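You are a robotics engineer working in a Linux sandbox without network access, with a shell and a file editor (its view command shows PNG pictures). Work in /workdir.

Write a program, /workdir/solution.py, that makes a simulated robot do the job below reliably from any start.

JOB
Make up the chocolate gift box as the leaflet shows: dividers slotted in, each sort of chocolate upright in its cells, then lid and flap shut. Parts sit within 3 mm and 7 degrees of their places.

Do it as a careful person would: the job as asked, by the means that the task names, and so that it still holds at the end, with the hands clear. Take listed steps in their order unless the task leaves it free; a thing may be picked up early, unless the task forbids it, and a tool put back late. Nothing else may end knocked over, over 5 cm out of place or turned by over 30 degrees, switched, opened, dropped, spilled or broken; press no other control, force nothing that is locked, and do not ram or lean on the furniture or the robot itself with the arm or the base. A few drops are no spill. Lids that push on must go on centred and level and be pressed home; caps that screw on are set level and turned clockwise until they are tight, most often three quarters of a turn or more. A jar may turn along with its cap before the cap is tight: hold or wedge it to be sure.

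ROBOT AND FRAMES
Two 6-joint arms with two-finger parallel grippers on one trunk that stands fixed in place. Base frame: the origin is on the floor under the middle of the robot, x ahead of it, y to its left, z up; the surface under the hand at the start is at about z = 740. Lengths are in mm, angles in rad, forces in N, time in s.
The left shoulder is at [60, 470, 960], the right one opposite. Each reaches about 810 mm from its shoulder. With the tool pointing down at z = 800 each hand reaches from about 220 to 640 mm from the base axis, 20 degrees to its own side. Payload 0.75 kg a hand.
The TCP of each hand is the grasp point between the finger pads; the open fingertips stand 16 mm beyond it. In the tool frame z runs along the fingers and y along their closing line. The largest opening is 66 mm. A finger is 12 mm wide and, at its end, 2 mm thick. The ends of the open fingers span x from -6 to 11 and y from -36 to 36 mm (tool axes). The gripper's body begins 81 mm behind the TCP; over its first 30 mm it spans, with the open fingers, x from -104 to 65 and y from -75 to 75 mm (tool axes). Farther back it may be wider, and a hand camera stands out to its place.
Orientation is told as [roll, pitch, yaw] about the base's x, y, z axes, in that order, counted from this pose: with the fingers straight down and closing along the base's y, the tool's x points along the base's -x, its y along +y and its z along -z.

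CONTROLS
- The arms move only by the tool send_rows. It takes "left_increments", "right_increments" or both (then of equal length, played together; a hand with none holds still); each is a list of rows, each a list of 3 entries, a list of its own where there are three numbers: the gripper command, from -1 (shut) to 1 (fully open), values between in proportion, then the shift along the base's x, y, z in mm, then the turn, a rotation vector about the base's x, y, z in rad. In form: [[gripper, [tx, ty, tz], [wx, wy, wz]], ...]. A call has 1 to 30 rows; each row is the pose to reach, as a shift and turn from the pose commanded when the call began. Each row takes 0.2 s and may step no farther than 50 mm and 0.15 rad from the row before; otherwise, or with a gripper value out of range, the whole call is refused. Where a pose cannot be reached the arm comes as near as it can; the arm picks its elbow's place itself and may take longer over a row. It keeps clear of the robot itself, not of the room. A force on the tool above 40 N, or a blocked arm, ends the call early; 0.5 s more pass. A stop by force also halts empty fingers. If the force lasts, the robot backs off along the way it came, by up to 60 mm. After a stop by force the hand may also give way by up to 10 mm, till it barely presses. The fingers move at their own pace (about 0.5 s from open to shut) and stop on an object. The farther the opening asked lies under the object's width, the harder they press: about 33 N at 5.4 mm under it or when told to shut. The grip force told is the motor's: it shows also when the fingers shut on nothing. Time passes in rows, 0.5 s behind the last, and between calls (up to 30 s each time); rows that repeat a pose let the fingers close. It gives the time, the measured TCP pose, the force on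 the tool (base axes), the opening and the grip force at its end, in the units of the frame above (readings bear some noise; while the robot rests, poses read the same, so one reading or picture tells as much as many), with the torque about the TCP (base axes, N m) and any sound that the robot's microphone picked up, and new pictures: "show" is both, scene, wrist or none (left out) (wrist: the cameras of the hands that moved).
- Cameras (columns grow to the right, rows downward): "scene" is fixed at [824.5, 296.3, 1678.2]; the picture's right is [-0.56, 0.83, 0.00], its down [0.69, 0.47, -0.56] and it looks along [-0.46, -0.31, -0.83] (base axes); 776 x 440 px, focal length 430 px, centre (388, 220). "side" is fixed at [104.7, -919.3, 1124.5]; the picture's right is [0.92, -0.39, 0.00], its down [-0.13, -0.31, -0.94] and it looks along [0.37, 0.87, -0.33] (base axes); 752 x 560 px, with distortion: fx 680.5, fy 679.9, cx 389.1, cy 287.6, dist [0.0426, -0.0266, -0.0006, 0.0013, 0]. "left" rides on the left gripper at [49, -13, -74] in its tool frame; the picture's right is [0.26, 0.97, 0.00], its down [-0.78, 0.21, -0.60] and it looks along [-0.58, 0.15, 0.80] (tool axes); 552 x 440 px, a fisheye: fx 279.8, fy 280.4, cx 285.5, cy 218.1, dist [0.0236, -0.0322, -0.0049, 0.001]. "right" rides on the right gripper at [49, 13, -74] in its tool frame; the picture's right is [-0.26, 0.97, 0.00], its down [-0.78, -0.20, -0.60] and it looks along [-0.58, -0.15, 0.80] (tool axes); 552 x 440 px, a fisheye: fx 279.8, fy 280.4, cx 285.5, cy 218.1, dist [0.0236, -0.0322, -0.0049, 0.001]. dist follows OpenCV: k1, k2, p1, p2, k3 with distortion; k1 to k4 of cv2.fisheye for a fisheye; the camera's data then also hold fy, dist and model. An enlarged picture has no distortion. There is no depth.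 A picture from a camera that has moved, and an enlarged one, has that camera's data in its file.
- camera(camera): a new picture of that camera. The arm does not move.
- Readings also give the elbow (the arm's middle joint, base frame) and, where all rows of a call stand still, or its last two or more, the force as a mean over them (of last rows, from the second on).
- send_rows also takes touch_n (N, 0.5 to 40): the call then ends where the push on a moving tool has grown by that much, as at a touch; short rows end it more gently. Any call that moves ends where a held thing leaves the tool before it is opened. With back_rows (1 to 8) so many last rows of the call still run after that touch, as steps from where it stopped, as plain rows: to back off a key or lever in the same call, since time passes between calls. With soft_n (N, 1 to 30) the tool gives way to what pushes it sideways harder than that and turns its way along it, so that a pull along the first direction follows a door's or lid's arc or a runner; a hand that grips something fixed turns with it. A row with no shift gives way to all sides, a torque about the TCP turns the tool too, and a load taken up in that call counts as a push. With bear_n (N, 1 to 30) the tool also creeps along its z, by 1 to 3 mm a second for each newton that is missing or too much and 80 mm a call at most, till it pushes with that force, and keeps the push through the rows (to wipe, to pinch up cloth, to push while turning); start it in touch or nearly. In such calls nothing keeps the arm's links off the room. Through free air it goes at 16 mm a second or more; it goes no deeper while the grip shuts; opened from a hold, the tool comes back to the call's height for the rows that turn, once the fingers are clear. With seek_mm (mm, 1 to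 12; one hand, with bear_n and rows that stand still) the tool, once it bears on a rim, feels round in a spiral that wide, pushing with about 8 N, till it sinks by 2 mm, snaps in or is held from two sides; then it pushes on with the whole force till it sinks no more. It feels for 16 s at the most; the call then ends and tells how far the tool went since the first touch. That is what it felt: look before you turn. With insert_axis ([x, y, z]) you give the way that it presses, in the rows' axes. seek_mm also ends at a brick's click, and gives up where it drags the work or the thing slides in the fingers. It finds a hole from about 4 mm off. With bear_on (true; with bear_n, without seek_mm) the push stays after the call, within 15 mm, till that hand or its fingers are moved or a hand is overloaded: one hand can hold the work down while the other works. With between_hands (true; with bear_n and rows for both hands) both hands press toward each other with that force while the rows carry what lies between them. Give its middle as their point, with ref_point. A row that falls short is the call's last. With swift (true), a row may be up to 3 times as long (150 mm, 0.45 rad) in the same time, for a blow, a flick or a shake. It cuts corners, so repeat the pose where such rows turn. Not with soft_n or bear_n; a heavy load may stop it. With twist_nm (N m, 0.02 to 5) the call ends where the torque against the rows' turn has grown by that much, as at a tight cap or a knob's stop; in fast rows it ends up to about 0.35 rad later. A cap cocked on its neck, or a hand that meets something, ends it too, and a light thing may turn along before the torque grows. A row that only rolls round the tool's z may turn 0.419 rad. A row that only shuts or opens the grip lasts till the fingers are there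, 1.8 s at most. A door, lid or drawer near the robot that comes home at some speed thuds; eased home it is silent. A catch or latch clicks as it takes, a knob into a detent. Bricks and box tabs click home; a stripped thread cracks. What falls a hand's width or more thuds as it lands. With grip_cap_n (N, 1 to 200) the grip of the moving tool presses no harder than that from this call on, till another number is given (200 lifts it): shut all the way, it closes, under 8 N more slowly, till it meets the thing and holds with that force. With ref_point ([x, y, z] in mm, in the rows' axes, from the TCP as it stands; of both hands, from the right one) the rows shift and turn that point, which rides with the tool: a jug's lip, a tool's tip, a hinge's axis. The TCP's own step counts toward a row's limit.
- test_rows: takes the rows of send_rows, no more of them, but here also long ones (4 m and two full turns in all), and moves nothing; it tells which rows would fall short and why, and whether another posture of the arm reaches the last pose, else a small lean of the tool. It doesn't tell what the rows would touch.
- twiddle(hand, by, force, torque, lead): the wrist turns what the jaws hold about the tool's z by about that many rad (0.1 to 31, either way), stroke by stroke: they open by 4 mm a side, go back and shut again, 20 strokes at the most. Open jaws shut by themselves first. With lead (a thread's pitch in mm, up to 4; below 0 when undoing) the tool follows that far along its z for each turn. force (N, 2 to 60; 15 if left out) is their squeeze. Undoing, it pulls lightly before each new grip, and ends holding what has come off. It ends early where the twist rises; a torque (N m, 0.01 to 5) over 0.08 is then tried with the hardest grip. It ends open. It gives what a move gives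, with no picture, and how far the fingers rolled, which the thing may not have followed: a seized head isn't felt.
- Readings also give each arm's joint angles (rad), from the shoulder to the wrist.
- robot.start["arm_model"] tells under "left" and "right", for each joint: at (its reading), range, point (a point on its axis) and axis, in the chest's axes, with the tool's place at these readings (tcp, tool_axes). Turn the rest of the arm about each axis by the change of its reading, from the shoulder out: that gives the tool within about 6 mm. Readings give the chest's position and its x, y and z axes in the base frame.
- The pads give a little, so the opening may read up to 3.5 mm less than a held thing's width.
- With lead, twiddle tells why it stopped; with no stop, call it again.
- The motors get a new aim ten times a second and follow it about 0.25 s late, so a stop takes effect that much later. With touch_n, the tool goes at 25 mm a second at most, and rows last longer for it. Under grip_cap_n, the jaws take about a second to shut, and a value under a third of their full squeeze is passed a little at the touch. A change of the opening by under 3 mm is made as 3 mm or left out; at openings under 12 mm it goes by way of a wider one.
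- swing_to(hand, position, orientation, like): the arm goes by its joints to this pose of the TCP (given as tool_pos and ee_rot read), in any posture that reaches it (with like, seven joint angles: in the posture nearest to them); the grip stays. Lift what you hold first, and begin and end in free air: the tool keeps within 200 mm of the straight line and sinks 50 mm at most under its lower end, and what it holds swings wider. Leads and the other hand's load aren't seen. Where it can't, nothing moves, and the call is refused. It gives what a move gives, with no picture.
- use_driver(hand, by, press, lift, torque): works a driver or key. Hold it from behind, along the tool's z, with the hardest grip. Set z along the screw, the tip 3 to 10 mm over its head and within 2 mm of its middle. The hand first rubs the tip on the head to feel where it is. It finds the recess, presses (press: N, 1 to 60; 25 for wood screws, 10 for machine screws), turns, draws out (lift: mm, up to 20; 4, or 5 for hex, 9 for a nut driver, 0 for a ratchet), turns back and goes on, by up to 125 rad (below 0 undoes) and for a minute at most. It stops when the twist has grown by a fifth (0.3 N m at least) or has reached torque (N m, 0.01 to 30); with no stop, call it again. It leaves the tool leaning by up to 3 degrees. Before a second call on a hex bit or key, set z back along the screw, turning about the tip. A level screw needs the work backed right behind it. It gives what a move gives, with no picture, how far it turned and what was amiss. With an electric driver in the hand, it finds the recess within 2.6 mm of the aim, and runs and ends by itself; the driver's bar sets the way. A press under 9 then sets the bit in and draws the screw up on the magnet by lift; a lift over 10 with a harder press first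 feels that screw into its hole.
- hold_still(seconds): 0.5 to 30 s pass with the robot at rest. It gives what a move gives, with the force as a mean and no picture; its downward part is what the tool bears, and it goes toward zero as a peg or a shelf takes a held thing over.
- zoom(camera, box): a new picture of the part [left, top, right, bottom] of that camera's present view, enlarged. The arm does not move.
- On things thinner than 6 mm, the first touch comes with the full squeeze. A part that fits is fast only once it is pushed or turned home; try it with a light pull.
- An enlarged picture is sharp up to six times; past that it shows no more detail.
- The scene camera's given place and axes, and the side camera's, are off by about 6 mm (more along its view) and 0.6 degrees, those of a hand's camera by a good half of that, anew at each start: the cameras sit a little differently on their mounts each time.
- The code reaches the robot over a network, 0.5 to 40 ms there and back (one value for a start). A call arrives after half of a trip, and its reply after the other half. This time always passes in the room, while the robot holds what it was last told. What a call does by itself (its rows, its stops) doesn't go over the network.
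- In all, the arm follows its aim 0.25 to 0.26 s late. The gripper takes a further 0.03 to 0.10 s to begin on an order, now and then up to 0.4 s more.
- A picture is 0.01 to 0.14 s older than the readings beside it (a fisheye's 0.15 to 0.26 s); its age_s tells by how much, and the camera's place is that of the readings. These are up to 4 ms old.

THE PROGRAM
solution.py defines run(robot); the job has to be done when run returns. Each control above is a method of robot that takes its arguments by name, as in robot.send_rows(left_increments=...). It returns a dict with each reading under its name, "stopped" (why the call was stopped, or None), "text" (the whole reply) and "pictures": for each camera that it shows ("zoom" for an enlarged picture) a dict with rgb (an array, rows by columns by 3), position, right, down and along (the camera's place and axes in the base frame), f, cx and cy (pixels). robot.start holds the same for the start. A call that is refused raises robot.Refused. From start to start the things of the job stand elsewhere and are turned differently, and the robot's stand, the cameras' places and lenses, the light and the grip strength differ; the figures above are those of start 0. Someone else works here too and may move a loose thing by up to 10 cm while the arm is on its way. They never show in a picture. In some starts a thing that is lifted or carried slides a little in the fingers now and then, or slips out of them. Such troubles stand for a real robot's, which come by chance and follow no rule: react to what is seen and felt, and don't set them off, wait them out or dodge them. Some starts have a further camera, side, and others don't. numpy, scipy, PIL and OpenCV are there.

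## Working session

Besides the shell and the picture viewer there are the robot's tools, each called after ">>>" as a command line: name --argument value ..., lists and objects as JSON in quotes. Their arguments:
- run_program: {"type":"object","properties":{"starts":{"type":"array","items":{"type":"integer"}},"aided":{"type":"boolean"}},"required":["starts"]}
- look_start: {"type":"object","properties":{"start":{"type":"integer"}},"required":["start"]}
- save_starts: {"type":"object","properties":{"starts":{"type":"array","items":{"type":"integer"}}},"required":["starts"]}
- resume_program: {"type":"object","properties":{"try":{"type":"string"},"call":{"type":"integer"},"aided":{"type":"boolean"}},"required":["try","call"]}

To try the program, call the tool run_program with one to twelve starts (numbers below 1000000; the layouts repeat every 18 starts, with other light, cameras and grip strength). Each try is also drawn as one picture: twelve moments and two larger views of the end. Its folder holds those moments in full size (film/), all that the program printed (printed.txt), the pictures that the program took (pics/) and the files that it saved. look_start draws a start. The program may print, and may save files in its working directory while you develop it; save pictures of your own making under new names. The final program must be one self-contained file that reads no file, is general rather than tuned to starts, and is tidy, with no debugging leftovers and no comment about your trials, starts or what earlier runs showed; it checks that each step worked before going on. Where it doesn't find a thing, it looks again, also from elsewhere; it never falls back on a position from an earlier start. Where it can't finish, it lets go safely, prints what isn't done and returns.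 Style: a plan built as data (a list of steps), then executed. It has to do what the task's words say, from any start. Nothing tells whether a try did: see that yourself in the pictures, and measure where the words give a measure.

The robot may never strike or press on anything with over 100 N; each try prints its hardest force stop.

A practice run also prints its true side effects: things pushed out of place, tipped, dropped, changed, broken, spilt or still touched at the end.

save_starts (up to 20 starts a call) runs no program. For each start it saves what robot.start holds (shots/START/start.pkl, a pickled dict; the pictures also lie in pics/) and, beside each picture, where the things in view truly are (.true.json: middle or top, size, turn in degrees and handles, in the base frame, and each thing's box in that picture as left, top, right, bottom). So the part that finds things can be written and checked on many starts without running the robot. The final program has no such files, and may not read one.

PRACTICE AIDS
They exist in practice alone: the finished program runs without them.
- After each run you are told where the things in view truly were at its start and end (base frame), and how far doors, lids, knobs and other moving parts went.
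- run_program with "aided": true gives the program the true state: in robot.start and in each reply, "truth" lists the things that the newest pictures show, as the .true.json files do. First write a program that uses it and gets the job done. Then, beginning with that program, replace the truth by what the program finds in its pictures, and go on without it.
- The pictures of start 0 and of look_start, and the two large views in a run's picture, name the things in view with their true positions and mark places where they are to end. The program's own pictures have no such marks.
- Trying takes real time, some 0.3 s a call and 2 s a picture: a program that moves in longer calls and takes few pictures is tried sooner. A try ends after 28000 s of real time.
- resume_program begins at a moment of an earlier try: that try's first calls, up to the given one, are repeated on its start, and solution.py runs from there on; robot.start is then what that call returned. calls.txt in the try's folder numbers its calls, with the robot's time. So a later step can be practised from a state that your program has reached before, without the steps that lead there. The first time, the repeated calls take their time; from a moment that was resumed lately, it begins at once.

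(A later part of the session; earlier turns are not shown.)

```bash
cd /workdir && cat src/a_base.py src/b_arm.py src/f_hand.py
```

```text
"""Makes up the chocolate gift box: dividers, chocolates, lid and flap.

The arms are soft and their readings are some millimetres and degrees off, so every
fine move is steered by fitting models of the parts to the hand cameras' pictures.
Lengths are in mm, angles in rad, and poses are 4 x 4 matrices.
"""
from copy import copy
from dataclasses import dataclass, field
from functools import cached_property, lru_cache
from itertools import product

import cv2
import numpy as np
from numpy.linalg import inv, norm
from scipy import ndimage
from scipy.optimize import least_squares
from scipy.spatial.transform import Rotation

TABLE = 740.0
UP = np.array([0.0, 0.0, 1.0])


class Trouble(Exception):
    """A step did not work out; the message says what was seen."""


# ------------------------------------------------------------------ geometry

def turn(vector):
    return cv2.Rodrigues(np.asarray(vector, float))[0]


def turn_of(matrix):
    return Rotation.from_matrix(matrix).as_rotvec()


def frame(rotation=np.eye(3), origin=(0, 0, 0)):
    pose = np.zeros(rotation.shape[:-2] + (4, 4))
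    pose[..., :3, :3], pose[..., :3, 3], pose[..., 3, 3] = rotation, origin, 1
    return pose


def flat(x, y, z, yaw=0.0):
    return frame(turn([0, 0, yaw]), [x, y, z])


def nudge(six):
    return frame(turn(six[3:]), six[:3])


def six_of(pose):
    return np.r_[pose[:3, 3], turn_of(pose[:3, :3])]


def shifted(pose, shift):
    return frame(pose[..., :3, :3], pose[..., :3, 3] + shift)


def carry(pose, points):
    """Points moved by a pose, or by each of a stack of poses."""
    origin = pose[:3, 3] if pose.ndim == 2 else pose[:, None, :3, 3]
    return np.asarray(points, float) @ pose[..., :3, :3].swapaxes(-1, -2) + origin


def unit(vector):
    vector = np.asarray(vector, float)
    return vector / np.maximum(norm(vector, axis=-1, keepdims=True), 1e-9)


def yaw_of(pose):
    return np.arctan2(pose[1, 0], pose[0, 0])


def levelled(pose, height=TABLE):
    return flat(pose[0, 3], pose[1, 3], height, yaw_of(pose))


def wrap(angle, period=2 * np.pi):
    return (angle + period / 2) % period - period / 2


def angle_between(a, b):
    return np.arccos(np.clip(unit(a) @ unit(b), -1, 1))


def turn_onto(a, b):
    """The shortest rotation that takes direction a to direction b."""
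    axis = np.cross(a, b)
    if norm(axis) < 1e-9:
        axis = np.cross(a, [0.6, 0.8, 0.0])
    return turn(unit(axis) * angle_between(a, b))


def tool_turn(yaw, pitch=0.0):
    """Fingers down, looking along yaw; a positive pitch leans the wrist toward the camera's side."""
    return turn([0, 0, yaw]) @ turn([0, -pitch, 0]) @ np.diag([-1.0, 1.0, -1.0])


# ------------------------------------------------------------------ arms

UPPER_ARM, FOREARM, HAND, ELBOW_SET = 305.9, 299.6, 199.6, 0.1974
FLANGE = np.array([[0.0, 0, 1], [0, 1, 0], [-1, 0, 0]])
JOINT_LOW = np.array([-1.9, -1.0, 0.62, -1.9, 0.25, -2.95])
JOINT_HIGH = np.array([1.9, 1.19, 2.75, 1.9, 2.12, 2.95])
OPEN = 66.0


def about(axis, angles):
    """Rotations about the x, y or z axis."""
    matrix = np.zeros(np.shape(angles) + (3, 3))
    a, b = (axis + 1) % 3, (axis + 2) % 3
    matrix[..., axis, axis] = 1
    matrix[..., a, a] = matrix[..., b, b] = np.cos(angles)
    matrix[..., b, a], matrix[..., a, b] = np.sin(angles), -np.sin(angles)
    return matrix


def forward(shoulder, joints):
    """The tool pose for six joint angles (or for a stack of them)."""
    q = np.moveaxis(joints, -1, 0)
    upper, fore = about(2, q[0]) @ about(1, q[1] + ELBOW_SET), about(2, q[0]) @ about(1, q[1] + q[2] - np.pi / 2)
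    rotation = fore @ about(0, q[3]) @ about(1, q[4]) @ about(0, q[5]) @ FLANGE
    return frame(rotation, shoulder + UPPER_ARM * upper[..., 2] + FOREARM * fore[..., 0] + HAND * rotation[..., 2])


def inverse(shoulder, pose):
    """Joint angles for a tool pose (or a stack of poses), elbow up."""
    w = pose[..., :3, 3] - HAND * pose[..., :3, 2] - shoulder
    waist, level, far = np.arctan2(w[..., 1], w[..., 0]), norm(w[..., :2], axis=-1), norm(w, axis=-1)
    upper = np.arctan2(level, w[..., 2]) - np.arccos(
        np.clip((UPPER_ARM ** 2 + far ** 2 - FOREARM ** 2) / (2 * UPPER_ARM * far), -1, 1))
    bend = np.arccos(np.clip((far ** 2 - UPPER_ARM ** 2 - FOREARM ** 2) / (2 * UPPER_ARM * FOREARM), -1, 1))
    fore = about(2, waist) @ about(1, upper + bend - np.pi / 2)
    m = fore.swapaxes(-1, -2) @ pose[..., :3, :3] @ FLANGE.T
    return np.stack([waist, upper - ELBOW_SET, bend + ELBOW_SET, np.arctan2(m[..., 1, 0], -m[..., 2, 0]),
                     np.arccos(np.clip(m[..., 0, 0], -1, 1)), np.arctan2(m[..., 0, 1], m[..., 0, 2])], -1)


def subdivide(start, goal, step=49.0, angle=0.148):
    """Poses along the straight way from start to goal, in steps that a row allows."""
    shift, swing = goal[:3, 3] - start[:3, 3], turn_of(goal[:3, :3] @ start[:3, :3].T)
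    count = int(np.ceil(max(norm(shift) / step, norm(swing) / angle, 1e-3)))
    return [frame(turn(swing * k / count) @ start[:3, :3], start[:3, 3] + shift * k / count)
            for k in range(1, count + 1)]


class Arm:
    """One arm. Poses are best estimates of the true ones; joint friction is made up for."""

    def __init__(self, robot, name):
        self.robot, self.name = robot, name
        self.side = 1 if name == "left" else -1
        self.shoulder = np.add(robot.start["arm_model"][name]["point"][1], robot.start["chest position"])
        self.bias = np.zeros(6)                                 # true joints less read joints
        self.sag = np.array([0, 18, 11, 0, 0, 0]) * 1e-3        # read less commanded, mid-friction
        self.band = np.array([5, 13, 6, 2, 2, 4]) * 1e-3        # half the friction band
        self.last_way = np.zeros(6)
        self.opening, self.cap, self.clicked = OPEN, 200, False
        self.note(robot.start)
        self.command, self.adrift = self.read, True             # adrift: the command is only guessed

    def note(self, reply):
        rotation = Rotation.from_euler("xyz", reply[self.name + "_ee_rot"]).as_matrix() @ tool_turn(0)
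        self.read = frame(rotation, reply[self.name + "_tool_pos"])
        self.joints = inverse(self.shoulder, self.read)
        self.width = reply[self.name + "_width"]
        self.clicked |= "click" in reply.get("text", "")
        self.reply = reply

    @property
    def pose(self):
        return self.pose_at(self.joints)

    def pose_at(self, joints):
        return forward(self.shoulder, joints + self.bias)

    def joints_for(self, pose):
        return inverse(self.shoulder, pose) - self.bias

    def slack(self, pose):
        """How far the joints stay from their limits; below zero the pose is out of reach."""
        q = self.joints_for(pose)
        return np.minimum(q - JOINT_LOW, JOINT_HIGH - q).min(-1)

    def play(self, commands, **options):
        """Sends commanded poses as rows."""
        grip = float(np.clip(2 * self.opening / OPEN - 1, -1, 1))
        while commands:
            rows = []
            for pose in commands[:30]:
                swing = turn_of(pose[:3, :3] @ self.command[:3, :3].T)
                if rows and (norm(swing) > 2.6 or norm(swing - rows[-1][2]) > 0.1495):
                    break
                rows.append([grip, (pose[:3, 3] - self.command[:3, 3]).tolist(), swing.tolist()])
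            self.note(self.robot.send_rows(**{self.name + "_increments": rows}, **options))
            if self.reply["stopped"] or "out of reach" in self.reply["text"]:
                self.command, self.adrift = forward(self.shoulder, self.joints - self.sag), True
                self.last_way[:] = 0
                raise Trouble(f"the {self.name} arm stopped: {self.reply['stopped'] or 'out of reach'}")
            self.command, commands = commands[len(rows) - 1], commands[len(rows):]

    def anchor(self):
        """In free air, sets the robot's own command to a known pose."""
        pose = forward(self.shoulder, self.joints - self.sag)
        angles = Rotation.from_matrix(pose[:3, :3] @ tool_turn(0)).as_euler("xyz")
        self.note(self.robot.swing_to(hand=self.name, position=pose[:3, 3].tolist(), orientation=angles.tolist(),
                                      like=list(self.reply[self.name + "_joint angles"])))
        self.command, self.adrift = pose, False

    def follow(self, path, learn=True, still=6e-4):
        """Runs through joint positions, each joint leading by its friction."""
        began, before = self.joints, self.joints
        commands = [self.command]
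        way = np.zeros(6)
        for index, q in enumerate(path):
            way = np.where(abs(q - before) > still, np.sign(q - before), way)
            goals = [q - self.sag + way * self.band]
            if index == 0 and len(path) > 1:
                goals.insert(0, before - self.sag + 0.8 * way * self.band)
            for goal in goals:
                commands += subdivide(commands[-1], forward(self.shoulder, goal))
            before = q
        self.play(commands[1:] + commands[-1:] * 3)         # rest, as pictures lag behind the readings
        if learn:
            missed = np.clip(self.joints - path[-1], -0.02, 0.02) * (way != 0)
            reversed_nearby = (way * self.last_way < 0) & (abs(path[-1] - began).max() < 0.1)
            wider = np.clip(self.band - 0.15 * missed * way * reversed_nearby, 0.001, 0.02) - self.band
            self.band += wider
            self.sag += np.where(abs(missed) > 0.008, 0.8, [0.6, 0.6, 0.5, 0.5, 0.25, 0.5]) * missed
        self.last_way = np.where(way != 0, way, self.last_way)

    def move(self, *goals, step=12.0, learn=True):
        """Goes along straight ways through the goals."""
        poses = [self.pose]
        for goal in goals:
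            poses += subdivide(poses[-1], goal, step, step / 200)
        path = self.joints_for(np.array(poses[1:]))
        if (path < JOINT_LOW - 0.09).any() or (path > JOINT_HIGH + [0, 0.03, 0, 0, 0.07, 0.09]).any():
            raise Trouble(f"the {self.name} arm can't reach there")
        self.follow(path, learn)

    def error(self, goal):
        """How far the hand is from a pose: across the fingers, along them, and in angle."""
        six = six_of(inv(goal) @ self.pose)
        return np.array([norm(six[:2] + 20 * six[4:2:-1] * [1, -1]), abs(six[2]), norm(six[3:])])

    def settle(self, goal, across=1.0, along=1.5, angle=0.03, tries=4):
        """Moves, then corrects until the readings agree with the goal; the later tries ask for less."""
        for tried in range(tries):
            if (self.error(goal) < np.multiply([across, along, angle], max(1, 0.6 + 0.14 * tried))).all():
                break
            self.move(goal)

    def grip(self, opening, cap=None, rows=3):
        self.opening = opening
        options = {}
        if cap is not None and cap != self.cap:
            self.cap, options = cap, {"grip_cap_n": cap}
        rest, read = forward(self.shoulder, self.joints - self.sag), self.read
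        try:
            self.play(subdivide(self.command, rest) + [rest] * (rows - 1), **options)
        except Trouble:
            if "left the tool" not in str(self.reply["stopped"]):
                raise
            self.command = read                 # a thing slid away from the closing fingers, which ends a call
            self.play(subdivide(self.command, rest) + [rest] * (rows - 1))

    @property
    def stalled(self):
        """Whether the fingers press on something."""
        return self.width > self.opening + 0.7 and self.reply[self.name + "_gripper_force"] > 1.5


# ------------------------------------------------------------------ hands

TIP = 16.0
# A finger's cross sections: z, then its span along x, then its span outward from the opening.
FINGER = np.array([[TIP, -5, 5, 0, 1.7], [-4, -12.1, 8.7, 2, 11.3], [-22, -17, 15, 3.5, 20],
                   [-42, -23, 21, 5, 32], [-80, -23, 21, 5, 30]])
# The rest of the gripper as balls (centre, radius): rail, camera, rear block, housing.
BODY = np.array([[x, y, -96, 16] for x in (-10, 10) for y in range(-62, 63, 31)]
                + [[58, -13, -86, 20], [58, 13, -86, 20], [35, 0, -105, 22], [-48, 0, -112, 22]]
                + [[x, y, z, 18] for x, z in ((-82, -112), (-108, -128), (-92, -145)) for y in (-9, 9)]
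                + [[0, 0, z, 42] for z in (-140, -175, -210)], float)
BODY_BLOCKS = np.array([[[-24, -75, -115], [24, 75, -80]], [[20, -28, -115], [76, 28, -70]],
                        [[-126, -26, -160], [-30, 26, -95]], [[-42, -42, -260], [42, 42, -115]]], float)
CLEAR_VIEW = unit([-0.12, 0, 1])        # the middle of what the camera sees past the fingers


def finger_corners(side, opening, sections):
    return np.array([[x, side * (opening / 2 + y), z] for z, x0, x1, y0, y1 in sections
                     for x in (x0, x1) for y in (y0, y1)])


def block_corners(block):
    return np.array(list(product(*block.T)))


@lru_cache(64)
def finger_balls(opening):
    """The fingers as points on the outer edges of their ends, and as balls farther back."""
    balls = []
    for side, z in product((-1, 1), (*range(16, 1, -1), -1, -6, -13, -22, -36, -52)):
        x0, x1, y0, y1 = (np.interp(-z, -FINGER[:, 0], column) for column in FINGER.T[1:])
        radius = (y1 - y0) / 2 * (z < 0)
        balls += [[x, side * (opening / 2 + y1 - radius), z, radius]
                  for x in np.linspace(x0 + 0.7 * radius, x1 - 0.7 * radius, 3 if z < 0 or z % 3 == 1 else 2)]
    return np.array(balls)


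def gripper_balls(opening):
    """The gripper, with a margin round its body."""
    return np.vstack([finger_balls(opening), BODY + [0, 0, 0, 3]])


def balls_along(lines, radius, spacing):
    points = solid([], [], lines, spacing).points
    return np.c_[np.vstack([points, *lines]), np.full(len(points) + sum(map(len, lines)), radius)]


def camera_pose(picture):
    u, _, v = np.linalg.svd(np.stack([picture[axis] for axis in ("right", "down", "along")], 1))
    return frame(u @ v, picture["position"])


class Hand(Arm):
    """An arm with its gripper and camera."""

    def __init__(self, robot, name):
        super().__init__(robot, name)
        picture = robot.start["pictures"][name]
        self.lens = inv(self.read) @ camera_pose(picture)           # the camera in the tool
        self.fisheye = picture["f"], np.array([picture["cx"], picture["cy"]]), picture["rgb"].shape[1::-1]
        self.tint = np.zeros(2)                                     # the table's colour in this camera
        self.doubt = 0.0                                            # how far it may be from where it is thought to be
        self.take(None)

    def take(self, thing, pose=None, balls=np.zeros((0, 4))):
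        """Notes what the hand holds, its pose in the tool, and its shape as balls."""
        self.held, self.hold, self.held_balls = thing, pose, balls

    def balls(self, opening=None):
        load = [] if self.held is None else [np.c_[carry(self.hold, self.held_balls[:, :3]), self.held_balls[:, 3]]]
        return np.vstack([finger_balls(self.width if opening is None else opening), BODY, *load]) + [0, 0, 0, self.doubt]

    def shapes(self):
        """The gripper as convex pieces, in the tool's frame."""
        return ([finger_corners(side, self.width, FINGER[k:k + 2]) for side in (-1, 1) for k in range(len(FINGER) - 1)]
                + [block_corners(block) for block in BODY_BLOCKS])

    def look(self, points):
        """An enlarged picture that holds as much of these points as the camera sees."""
        seen = carry(inv(self.pose @ self.lens), points)
        window = np.clip(seen[:, :2] / np.maximum(seen[:, 2:], 1), [-1.05, -1.3], [1.05, 0.75])
        corners = np.array(list(product(*np.transpose([window.min(0) - 0.03, window.max(0) + 0.03]))))
        focal, centre, size = self.fisheye
        far = np.maximum(norm(corners, axis=1, keepdims=True), 1e-6)
        corners = (corners / far * np.arctan(far) * focal + centre).reshape(2, 2, 2)
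        low, high = [corners[0, :, 0].max(), corners[:, 0, 1].max()], [corners[1, :, 0].min(), corners[:, 1, 1].min()]
        half = np.maximum(np.subtract(high, low) / 2, 30)
        middle = np.clip(np.add(low, high) / 2, half, size - half)
        reply = self.robot.zoom(camera=self.name, box=np.r_[middle - half, middle + half].round().tolist())
        view = View(reply["pictures"]["zoom"], self.pose @ self.lens, self.tint)
        for shape in self.shapes()[:9]:
            view.hide(carry(inv(self.lens), shape))
        view.hidden = cv2.dilate(view.hidden, np.ones((5, 5), np.uint8))
        return view

    def find_lens(self):
        """Measures where the camera sits, from the outline of the open fingertips."""
        view = self.look(carry(self.pose, [[x, y, 10] for x in (-25, 25) for y in (-60, 60)]))

        def find(poses, reach):
            tips = [outline(view, poses[0], finger_corners(side, self.width, FINGER[:2])) for side in (-1, 1)]
            points, pixels, normals = map(np.vstack, zip(*tips))
            free = points[:, 2] > FINGER[1, 0] + 0.01
            return [find_edges(view, view.light, points[free], pixels[free], normals[free], reach, 0.06)]

        def place(x):
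            return [inv(shifted(self.lens, x))]

        shift, _, found = fit(place, find, [5, 5, 5], [40, 30] + narrowing(25))
        if share_agreeing(found, place(shift)) < 0.6:
            raise Trouble(f"the {self.name} fingertips don't stand out in the picture")
        self.lens = shifted(self.lens, shift)

    def find_tint(self, view):
        """Measures the table's colour: it is the bluest thing around, the box apart."""
        x, y, _ = np.moveaxis(view.plan(TABLE), -1, 0)
        around = (x > 220) & (x < 560) & (abs(y) < 400) & (view.hidden == 0) & (view.tone < 0.25) & (view.light > 0.55)
        bluest = around & (view.tone > np.percentile(view.tone[around], 70))
        self.tint = self.tint + np.median(view.chroma[bluest], 0)
```

```bash
cd /workdir && cat src/g_bench.py src/i_survey.py src/j_box.py
```

```text
# ------------------------------------------------------------------ what is known of the table

BOARD_TOP, BOARD_HALF = TABLE + 15, np.array([112.0, 137.0])      # the tray and the rack are alike
PLINTH = np.array([[-200, -700, TABLE], [200, 700, 836]])       # the robot's own base
LEAFLET_FOOT = 540.0


@dataclass(eq=False)
class Divider:
    kind: str
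    pose: np.ndarray

    def hull(self, margin=0.5):
        half = DIVIDER_HALF[self.kind]
        return block_corners(np.array([[-half, -SKIN, 0], [half, SKIN, DIVIDER_HIGH]]) + [[-margin], [margin]])


@dataclass
class Bench:
    box: np.ndarray = None
    lid: float = LID_OPEN
    flap: float = 0.0
    seated: list = field(default_factory=list)          # numbers of the slots that hold a divider
    dividers: list = field(default_factory=list)        # those not in the box yet
    chocolates: list = field(default_factory=list)      # those not in their cells yet
    packed: dict = field(default_factory=dict)          # cell -> chocolate, posed in the box's frame
    boards: list = field(default_factory=list)          # the poses of tray and rack
    misses: list = field(default_factory=list)          # places where picking a chocolate failed
    phantoms: list = field(default_factory=list)        # places where a close look showed none after all

    def in_box(self, point):
        return (abs(carry(inv(self.box), point)[:2]) < [HALF_X, HALF_Y]).all()

    def parts(self):
        """The box with its dividers, then lid and flap, in the box's frame."""
        return ([(BOX, np.eye(4))] + [(DIVIDERS[SLOTS[k][0]], SLOTS[k][1]) for k in self.seated]
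                + [(LID, lid_pose(self.lid)), (FLAP, flap_pose(self.lid, self.flap))])

    def placed_chocolates(self):
        """Each chocolate with its pose in the base frame."""
        return ([(each, each.pose) for each in self.chocolates]
                + [(each, self.box @ each.pose) for each in self.packed.values()])

    def covers(self, box, eye, point):
        """The corners of those parts of the box, and of chocolates in it, that may hide a point from an eye."""
        shapes = []
        for model, pose in self.parts()[:-2]:
            ends = carry(inv(box @ pose), [eye, point])
            shapes += [carry(box @ pose, block_corners(block + [[-0.4], [0.4]])) for block in model.blocks
                       if not ((ends < block[0] - 8).all(0) | (ends > block[1] + 6).all(0)).any()]
        return shapes + [carry(box @ each.pose, each.hull()) for each in self.packed.values()
                         if norm(carry(box, each.middle) - eye) < norm(point - eye)
                         and norm(carry(box, each.middle) - point) > 15]

    def supports(self, point, doubt=0.0):
        """The heights of what may lie under a point that is known only so well: table, board or box."""
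        tops = [(pose, BOARD_HALF) for pose in self.boards] + [(shifted(self.box, FLOOR * UP), np.array([HALF_X, HALF_Y]))]
        outside = [(abs(carry(inv(pose), point)[:2]) - halves).max() for pose, halves in tops]
        return ([pose[2, 3] for (pose, _), far in zip(tops, outside) if far < doubt]
                + [TABLE] * int(min(outside) >= -doubt))

    def lid_blocks(self, angle):
        return [(self.box @ lid_pose(angle), np.array([[-HALF_X, -HALF_Y, 0], [HALF_X, HALF_Y, 4]]), False),
                (self.box @ flap_pose(angle, self.flap), FLAP.blocks[0], False)]

    def obstacles(self, without=()):
        """Blocks and cylinders: (pose, low and high corner, whether round)."""
        found = [(np.eye(4), PLINTH, False)]
        found += [(pose, np.array([[*-BOARD_HALF, -15], [*BOARD_HALF, 0]]), False) for pose in self.boards]
        found += [(pose, np.array([[-RADIUS, -RADIUS, 0], [RADIUS, RADIUS, HEIGHT[each.sort]]]), True)
                  for each, pose in self.placed_chocolates() if each not in without]
        dividers = [(each.kind, each.pose) for each in self.dividers if each not in without]
        if self.box is None:
            found.append((np.eye(4), np.array([[200, -300, TABLE], [700, 450, TABLE + 195]]), False))
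        elif "box" not in without:
            dividers += [(SLOTS[k][0], self.box @ SLOTS[k][1]) for k in self.seated]
            found += [(self.box, block, False) for block in BOX.blocks if "walls" not in without]
            if "lid" not in without:
                found += self.lid_blocks(self.lid)
        return found + [(pose, np.array([[-DIVIDER_HALF[kind], -SKIN, 0], [DIVIDER_HALF[kind], SKIN, DIVIDER_HIGH]]), False)
                        for kind, pose in dividers]


def count_near(places, point):
    return sum(norm((point - place)[:2]) < 22 for place in places)


def distances(obstacles, points, horizon):
    """The signed distance from each point to the nearest obstacle, up to the horizon."""
    nearest = np.full(len(points), horizon)
    for pose, block, is_round in obstacles:
        corners = carry(pose, block_corners(block))
        near = np.flatnonzero(((points > corners.min(0) - horizon) & (points < corners.max(0) + horizon)).all(1))
        local, half = abs(carry(inv(pose), points[near]) - block.mean(0)), np.ptp(block, axis=0) / 2
        over = np.stack([norm(local[:, :2], axis=1), local[:, 2]], 1) - half[1:] if is_round else local - half
        nearest[near] = np.minimum(nearest[near], norm(np.maximum(over, 0), axis=1) + np.minimum(over.max(1), 0))
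    return nearest


def clearance(obstacles, poses, balls, table=TABLE, foot=None):
    """For each tool pose, how far the balls stay from obstacles, table and leaflet."""
    centres = carry(poses, balls[:, :3])
    gaps = distances(obstacles, centres.reshape(-1, 3), max(70.0, 28 + balls[:, 3].max())).reshape(centres.shape[:2])
    foot = np.maximum(LEAFLET_FOOT, poses[:, :1, 3] + 35 if foot is None else foot)
    leaflet = 0.87 * (foot + 0.55 * (centres[..., 2] - TABLE) - centres[..., 0])
    return (np.minimum(np.minimum(gaps, leaflet), centres[..., 2] - table) - balls[:, 3]).min(1)


# ------------------------------------------------------------------ surveying the table

# Where to look: hand, point of the table, slant from straight down, and bearing of the sight.
SURVEY = [("right", 560, -130, 0.6, 0), ("right", 560, -370, 0.55, 0), ("right", 330, -370, 0.3, 0),
          ("right", 330, -130, 0.25, 0), ("right", 330, -90, 0.75, 1.2), ("left", 330, 370, 0.5, np.pi),
          ("left", 440, 370, 0.6, 0), ("left", 580, 330, 0.7, 0), ("left", 540, 130, 0.6, 0),
          ("left", 320, 160, 0.3, 0), ("left", 330, -250, 0.8, -1.3)]
RAIL = solid([[[-55, -7, 0], [55, 7, 8]]], [PLAIN], [])


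def mosaic(views, image_of, height):
    """Points of a level plane, 2 mm apart, and what the best view of each shows there; zero where none does."""
    x, y = np.meshgrid(np.arange(205, 800, 2.0), np.arange(-640, 680, 2.0))
    points = np.stack([x, y, np.full_like(x, height)], -1)
    values, nearest = np.zeros(x.shape, np.float32), np.full(x.shape, 560.0)
    for view in views:
        seen = carry(inv(view.pose), points.reshape(-1, 3)).reshape(points.shape)
        pixels, far = view.pixel(seen), norm(seen, axis=-1) ** 1.5 / np.sqrt(view.pose[2, 3] - height)
        better = view.clear(pixels) & (seen[..., 2] > 50) & (far < nearest)
        values[better], nearest[better] = sample(np.float32(image_of(view)), pixels)[better], far[better]
    return points, values


def find_boards(views):
    """The poses of the tray, on the right, and the rack, on the left. Both have a wooden border."""
    points, wood = mosaic(views, lambda view: ramp(view.yellow, 0.02, 0.22) * (view.ruddy < 0.42), BOARD_TOP)
    wood, steps = cv2.copyMakeBorder(wood, *[90] * 4, cv2.BORDER_CONSTANT), np.arange(-180, 181, 2.0)
    around, boards = np.stack(np.meshgrid(steps, steps), -1), {}
    for yaw in np.radians(np.arange(-90, 90, 1.5)):
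        outside = (abs(around @ about(2, yaw)[:2, :2]) - BOARD_HALF).max(-1)
        border = np.float32(np.sign(outside) * (abs(outside) < 9))
        scores = -cv2.matchTemplate(wood, border, cv2.TM_CCORR) / (border < 0).sum()
        for side in (-1, 1):
            likely = np.where((side * (points[..., 1] - 80) > 0) & (abs(points[..., 1]) < 560), scores, 0)
            if likely.max() > boards.get(side, [0.15])[0]:
                boards[side] = likely.max(), flat(*points.reshape(-1, 3)[likely.argmax()], yaw)
    dbg("   boards", [(round(score, 2), pose[:2, 3], round(np.degrees(yaw_of(pose)))) for score, pose in boards.values()])
    if len(boards) < 2:
        raise Trouble("the tray or the rack is not in sight")
    return [pose for _, pose in boards.values()]


def fit_divider(view, divider, off):
    """A standing divider's pose as this picture shows it, set upright, and the share of its edges that agree."""
    start = inv(view.pose) @ divider.pose
    x, _, found = fit(lambda x: [start @ nudge(x)],
                      lambda poses, reach: [solid_edges(view, DIVIDERS[divider.kind], poses[0], reach, [(RAIL, poses[0])])],
                      [off, off, 3, 0.07, 0.02, off / 120], narrowing(off * view.focal / start[2, 3].clip(80)))
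    pose = divider.pose @ nudge(x)
    return levelled(pose @ flat(0, 0, DIVIDER_HIGH / 2), pose[2, 3]), share_agreeing(found, [start @ nudge(x)])


def find_dividers(bench, views):
    """Standing dividers, told by their gold faces. Part of a long one may pass for a short one, so the long come first."""
    sightings, found = [], []
    for view in views:
        points, gold = mosaic([view], lambda view: (view.yellow > 0.95) & (view.ruddy < 0.36), BOARD_TOP + 12)
        gold = ndimage.binary_opening(gold > 0.5)
        labels, count = ndimage.label(ndimage.binary_dilation(gold, iterations=2))
        for patch in (points[gold & (labels == label)] for label in range(1, count + 1)):
            middle, sizes, angle = cv2.minAreaRect(patch[:, :2].astype(np.float32))
            kind = min(DIVIDER_HALF, key=lambda kind: abs(2 * DIVIDER_HALF[kind] - max(sizes)))
            guess = flat(*middle, bench.supports(patch.mean(0))[0], np.radians(angle + 90 * (sizes[1] > sizes[0])))
            ends = carry(guess, [[side * (max(sizes) / 2 + 8), 0, 16] for side in (-1, 1)])
            if abs(2 * DIVIDER_HALF[kind] - max(sizes)) < 18 and len(patch) > 100 and view.clear(view.spot(ends)).all():
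                pose, share = fit_divider(view, Divider(kind, guess), 6)
                sightings.append((share + 0.15 * (kind == "long"), Divider(kind, pose)))
    for merit, new in sorted(sightings, key=lambda sighting: -sighting[0]):
        if merit > 0.5 and all((abs(carry(inv(old.pose), new.pose[:3, 3])[:2]) > [90, 22]).any() for old in found):
            found.append(new)
    return found


def find_chocolates(bench, views):
    """Loose chocolates, the surest first. The other views tell whether one near a board's edge is on it or behind it."""
    def plain_in(view, each):
        sight = each.middle - view.pose[:3, 3]
        return unit(sight)[2] < -0.4 and view.clear(view.spot(carry(each.pose, each.hull()))).mean() > 0.6

    evidence, sightings, found = {view: colour_evidence(view) for view in views}, [], []
    for view in views:
        for mark, top in product(chocolate_marks(view, evidence[view]), (TABLE, BOARD_TOP)):
            place = np.r_[view.ground(view.spot(mark), top + 14)[:2], top]
            if top not in bench.supports(place, 14) or np.median(sample(view.light, view.spot(lathed((25, 0)) + place))) < 0.45:
                continue
            score, each = match_chocolate(view, evidence[view], rest_guesses([place]), 12)[0]
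            if score > 0.2 and plain_in(view, each) and each.middle[0] > 200 and top in bench.supports(each.middle, 9):
                share = fit_chocolate(view, each, [3, 3, 3, 0.03, 0.03, 0.2])[1]
                if share > max(0.55, 1 - score):
                    scores = [match_chocolate(other, evidence[other], [each], 3)[0][0] for other in views if plain_in(other, each)]
                    sureness = share * np.clip(scores, -0.05, 0.9).sum() * 0.2 ** count_near(bench.phantoms, each.middle)
                    sightings.append((sureness, unit(each.middle - view.pose[:3, 3]), each))
    for _, sight, each in sorted(sightings, key=lambda sighting: -sighting[0]):
        gaps = [each.middle - other.middle for other in found]
        if all(norm(gap[:2]) > 23 and norm(np.cross(gap, sight)) > 14 for gap in gaps):
            found.append(each)
    return found


def survey(work, attempt=0):
    """Looks over the table, and notes the boards, the dividers and the chocolates that are still loose.

    Each further attempt looks from other places.
    """
    bench, views = work.bench, []
    dx, dy = 35 * min(attempt, 1) * about(2, 2.4 * attempt)[:2, 0]
    for name, x, y, slant, azimuth in SURVEY:
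        hand = getattr(work, name)
        work.park(work.other(hand))
        hand.opening = OPEN
        view = work.look_down(hand, (x + dx, y + dy, TABLE), 180, 330, slant=slant, azimuth=azimuth + dy / 100)
        view.hide(carry(inv(view.pose) @ bench.box, block_corners(np.array([[-93, -73, 0], [93, 73, RIM]]))))
        views.append(view)
    bench.boards = bench.boards or find_boards(views)
    bench.dividers = find_dividers(bench, views)
    bench.chocolates = find_chocolates(bench, views)[:len(CELLS) - len(bench.packed)]


# ------------------------------------------------------------------ drawing the box near

def grip_pose(tips, yaw, lean=0.0):
    """The tool pose with its fingertips at a point."""
    return frame(tool_turn(yaw, lean), tips) @ flat(0, 0, -TIP)


# The box as balls: its bottom with the room that the flap needs to swing, and the open lid.
BOX_BALLS = np.vstack([balls_along([loop(HALF_X - 5, HALF_Y - 5, 5)] + [[[-82, y, 5], [82, y, 5]] for y in (-80, -32, 0, 32)], 5, 18),
                       balls_along([carry(lid_pose(LID_OPEN), loop(HALF_X, HALF_Y + 15, 0) - np.array([0, 15, 0]))], 5, 35)])
WALL_GRIPS = [grip_pose(tips, yaw + flip, lean)
              for tips, yaw in (([-83.7, 3, 20], np.pi / 2), ([83.7, 3, 20], np.pi / 2), ([12, -63.5, 20], 0))
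              for flip in (0, np.pi) for lean in (0, -0.3, 0.3)]


def place_costs(work, places):
    """How badly each place suits the box. Both arms have to reach it, and need room at the flap and at the chocolates."""
    def beyond(hand, points, reach):
        return np.maximum(norm(carry(places, points)[..., :2] - hand.shoulder[:2], axis=-1).max(1) - reach, 0)

    corners = carry(places, loop(HALF_X, HALF_Y, 0))[..., 0].min(1)
    front = carry(places, [[0, -HALF_Y, 0]])[:, 0, 0] - 150 * np.maximum(places[:, 0, 1] - 0.7, 0)
    gap = clearance(work.bench.obstacles(["box"]), places, BOX_BALLS, table=0, foot=0)
    loose = carry(inv(places), np.reshape([each.middle for each in work.bench.chocolates], (-1, 3)))[..., :2]
    room = norm(np.maximum(abs(loose - [0, 35]) - [HALF_X, HALF_Y + 35], 0), axis=-1).min(1, initial=99) - RADIUS
    cost = ((beyond(work.right, [place for _, place in CELLS], 560) / 35) ** 2
            + (beyond(work.left, [pose[:3, 3] for _, pose in SLOTS], 550) / 20) ** 2
            + (wrap(np.arctan2(places[:, 1, 0], places[:, 0, 0]) + 0.85) / 0.4) ** 2
            + (np.maximum(275 - front, 0) / 12) ** 2 + 4 * (np.maximum(35 - gap, 0) / 25) ** 2
            + 4 * (np.maximum(40 - room, 0) / 25) ** 2)
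    return np.where((gap > 9) & (corners > 222), cost, np.inf)


def box_path(work, hand, grip, goal):
    """Poses of the box on a clear way to the goal, for one grip; or None."""
    start = work.bench.box
    obstacles = work.obstacles(hand, ["box"])
    balls = np.vstack([BOX_BALLS, np.c_[carry(grip, BODY[:, :3]), BODY[:, 3]]])
    foot = carry(start, loop(HALF_X, HALF_Y, 0))[:, 0].max() + 25
    least = wrap(yaw_of(goal) - yaw_of(start))
    for swing, lift, lag in product((least, least - 2 * np.pi * np.sign(least)), (22, 38, 52), (1, 2, 0.5)):
        steps = np.linspace(0, 1, int(max(abs(swing) / 0.06, norm(goal[:2, 3] - start[:2, 3]) / 9, 1)) + 2)
        places = start[:3, 3] + np.outer(steps ** max(1 / lag, 1), goal[:3, 3] - start[:3, 3]) + lift * UP
        path = frame(about(2, yaw_of(start) + swing * steps ** max(lag, 1)), places)
        if hand.slack(path @ grip).min() > 0 and abs(np.diff(hand.joints_for(path @ grip), axis=0)).max() < 0.6:
            gaps = clearance(obstacles, path[::2], balls, foot=foot)
            if (gaps > np.minimum(gaps[0] + 40 * steps[::2], 16) - 1).all():
                return path
    return None


def plan_carry(work):
    """The hand, grip and way that take the box to the best place within reach; None if it stands well."""
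    start = work.bench.box
    places = np.array([flat(x, y, TABLE, yaw) for x in range(320, 441, 12) for y in range(-40, 221, 12)
                       for yaw in np.radians([*range(-80, -15, 10), *range(0, 280, 40)])])
    costs = place_costs(work, places)
    present = place_costs(work, start[None])[0]
    if present < costs.min() + 1.5:
        return None
    grips = [(work.rate(hand, (start @ grip)[None], hand.balls(26), ["walls", "hand"], least=5)[0]
              + 3 * abs(grip[1, 3] < -40) + 10 * (1 + grip[2, 2]), hand, grip) for hand in work.hands for grip in WALL_GRIPS]
    options = []
    for cost, hand, grip in grips:
        if np.isfinite(cost):
            total = cost + np.where((hand.slack(places @ grip) > 0.04) & (costs < present - 1), 3 * costs, np.inf)
            options += [(total[k], hand, grip, places[k]) for k in np.argsort(total)[:12] if np.isfinite(total[k])]
    for _, hand, grip, goal in sorted(options, key=lambda option: option[0])[:80]:
        path = box_path(work, hand, grip, goal)
        if path is not None and clearance(work.obstacles(hand, ["box"]), (goal @ grip)[None], hand.balls(26))[0] > 6:
            return hand, grip, path
    if present > 12:
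        raise Trouble("the box can't be brought within reach of both arms")
    return None


def carry_box(work, hand, grip, path):
    bench = work.bench
    work.park(work.other(hand))
    hand.grip(26)
    work.travel(hand, shifted(bench.box @ grip, 42 * UP))
    planned = bench.box
    box = work.see_box(work.look_at_box(hand))
    if norm(six_of(inv(planned) @ box) / [1, 1, 2, 1, 1, 0.01]) > 20:
        return
    hand.settle(shifted(box @ grip, 24 * UP), across=1.5, along=3, angle=0.03)
    hand.settle(box @ grip, across=1.5, along=1.5, angle=0.03, tries=3)
    hand.grip(0, cap=14, rows=7)
    hand.take("box", inv(grip))
    if not 4 < hand.width < 10:
        work.let_go(hand, 26, 42)
        raise Trouble("the fingers missed the box's wall")
    rise = (box[2, 3] - TABLE) * UP
    hand.move(*shifted(path @ grip, rise), step=16, learn=False)
    bench.box = levelled(path[-1])
    hand.settle(shifted(bench.box @ grip, rise), across=2, along=1.5, angle=0.03, tries=3)
    work.let_go(hand, 22, 42)
    work.see_box(work.look_at_box(hand))


def draw_box_near(work):
    for _ in range(5):
        for hand in work.hands:
            work.park(hand)
        plan = plan_carry(work)
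        if plan is None:
            return
        carry_box(work, *plan)
    raise Trouble("the box doesn't come to stand where both arms reach it")
```

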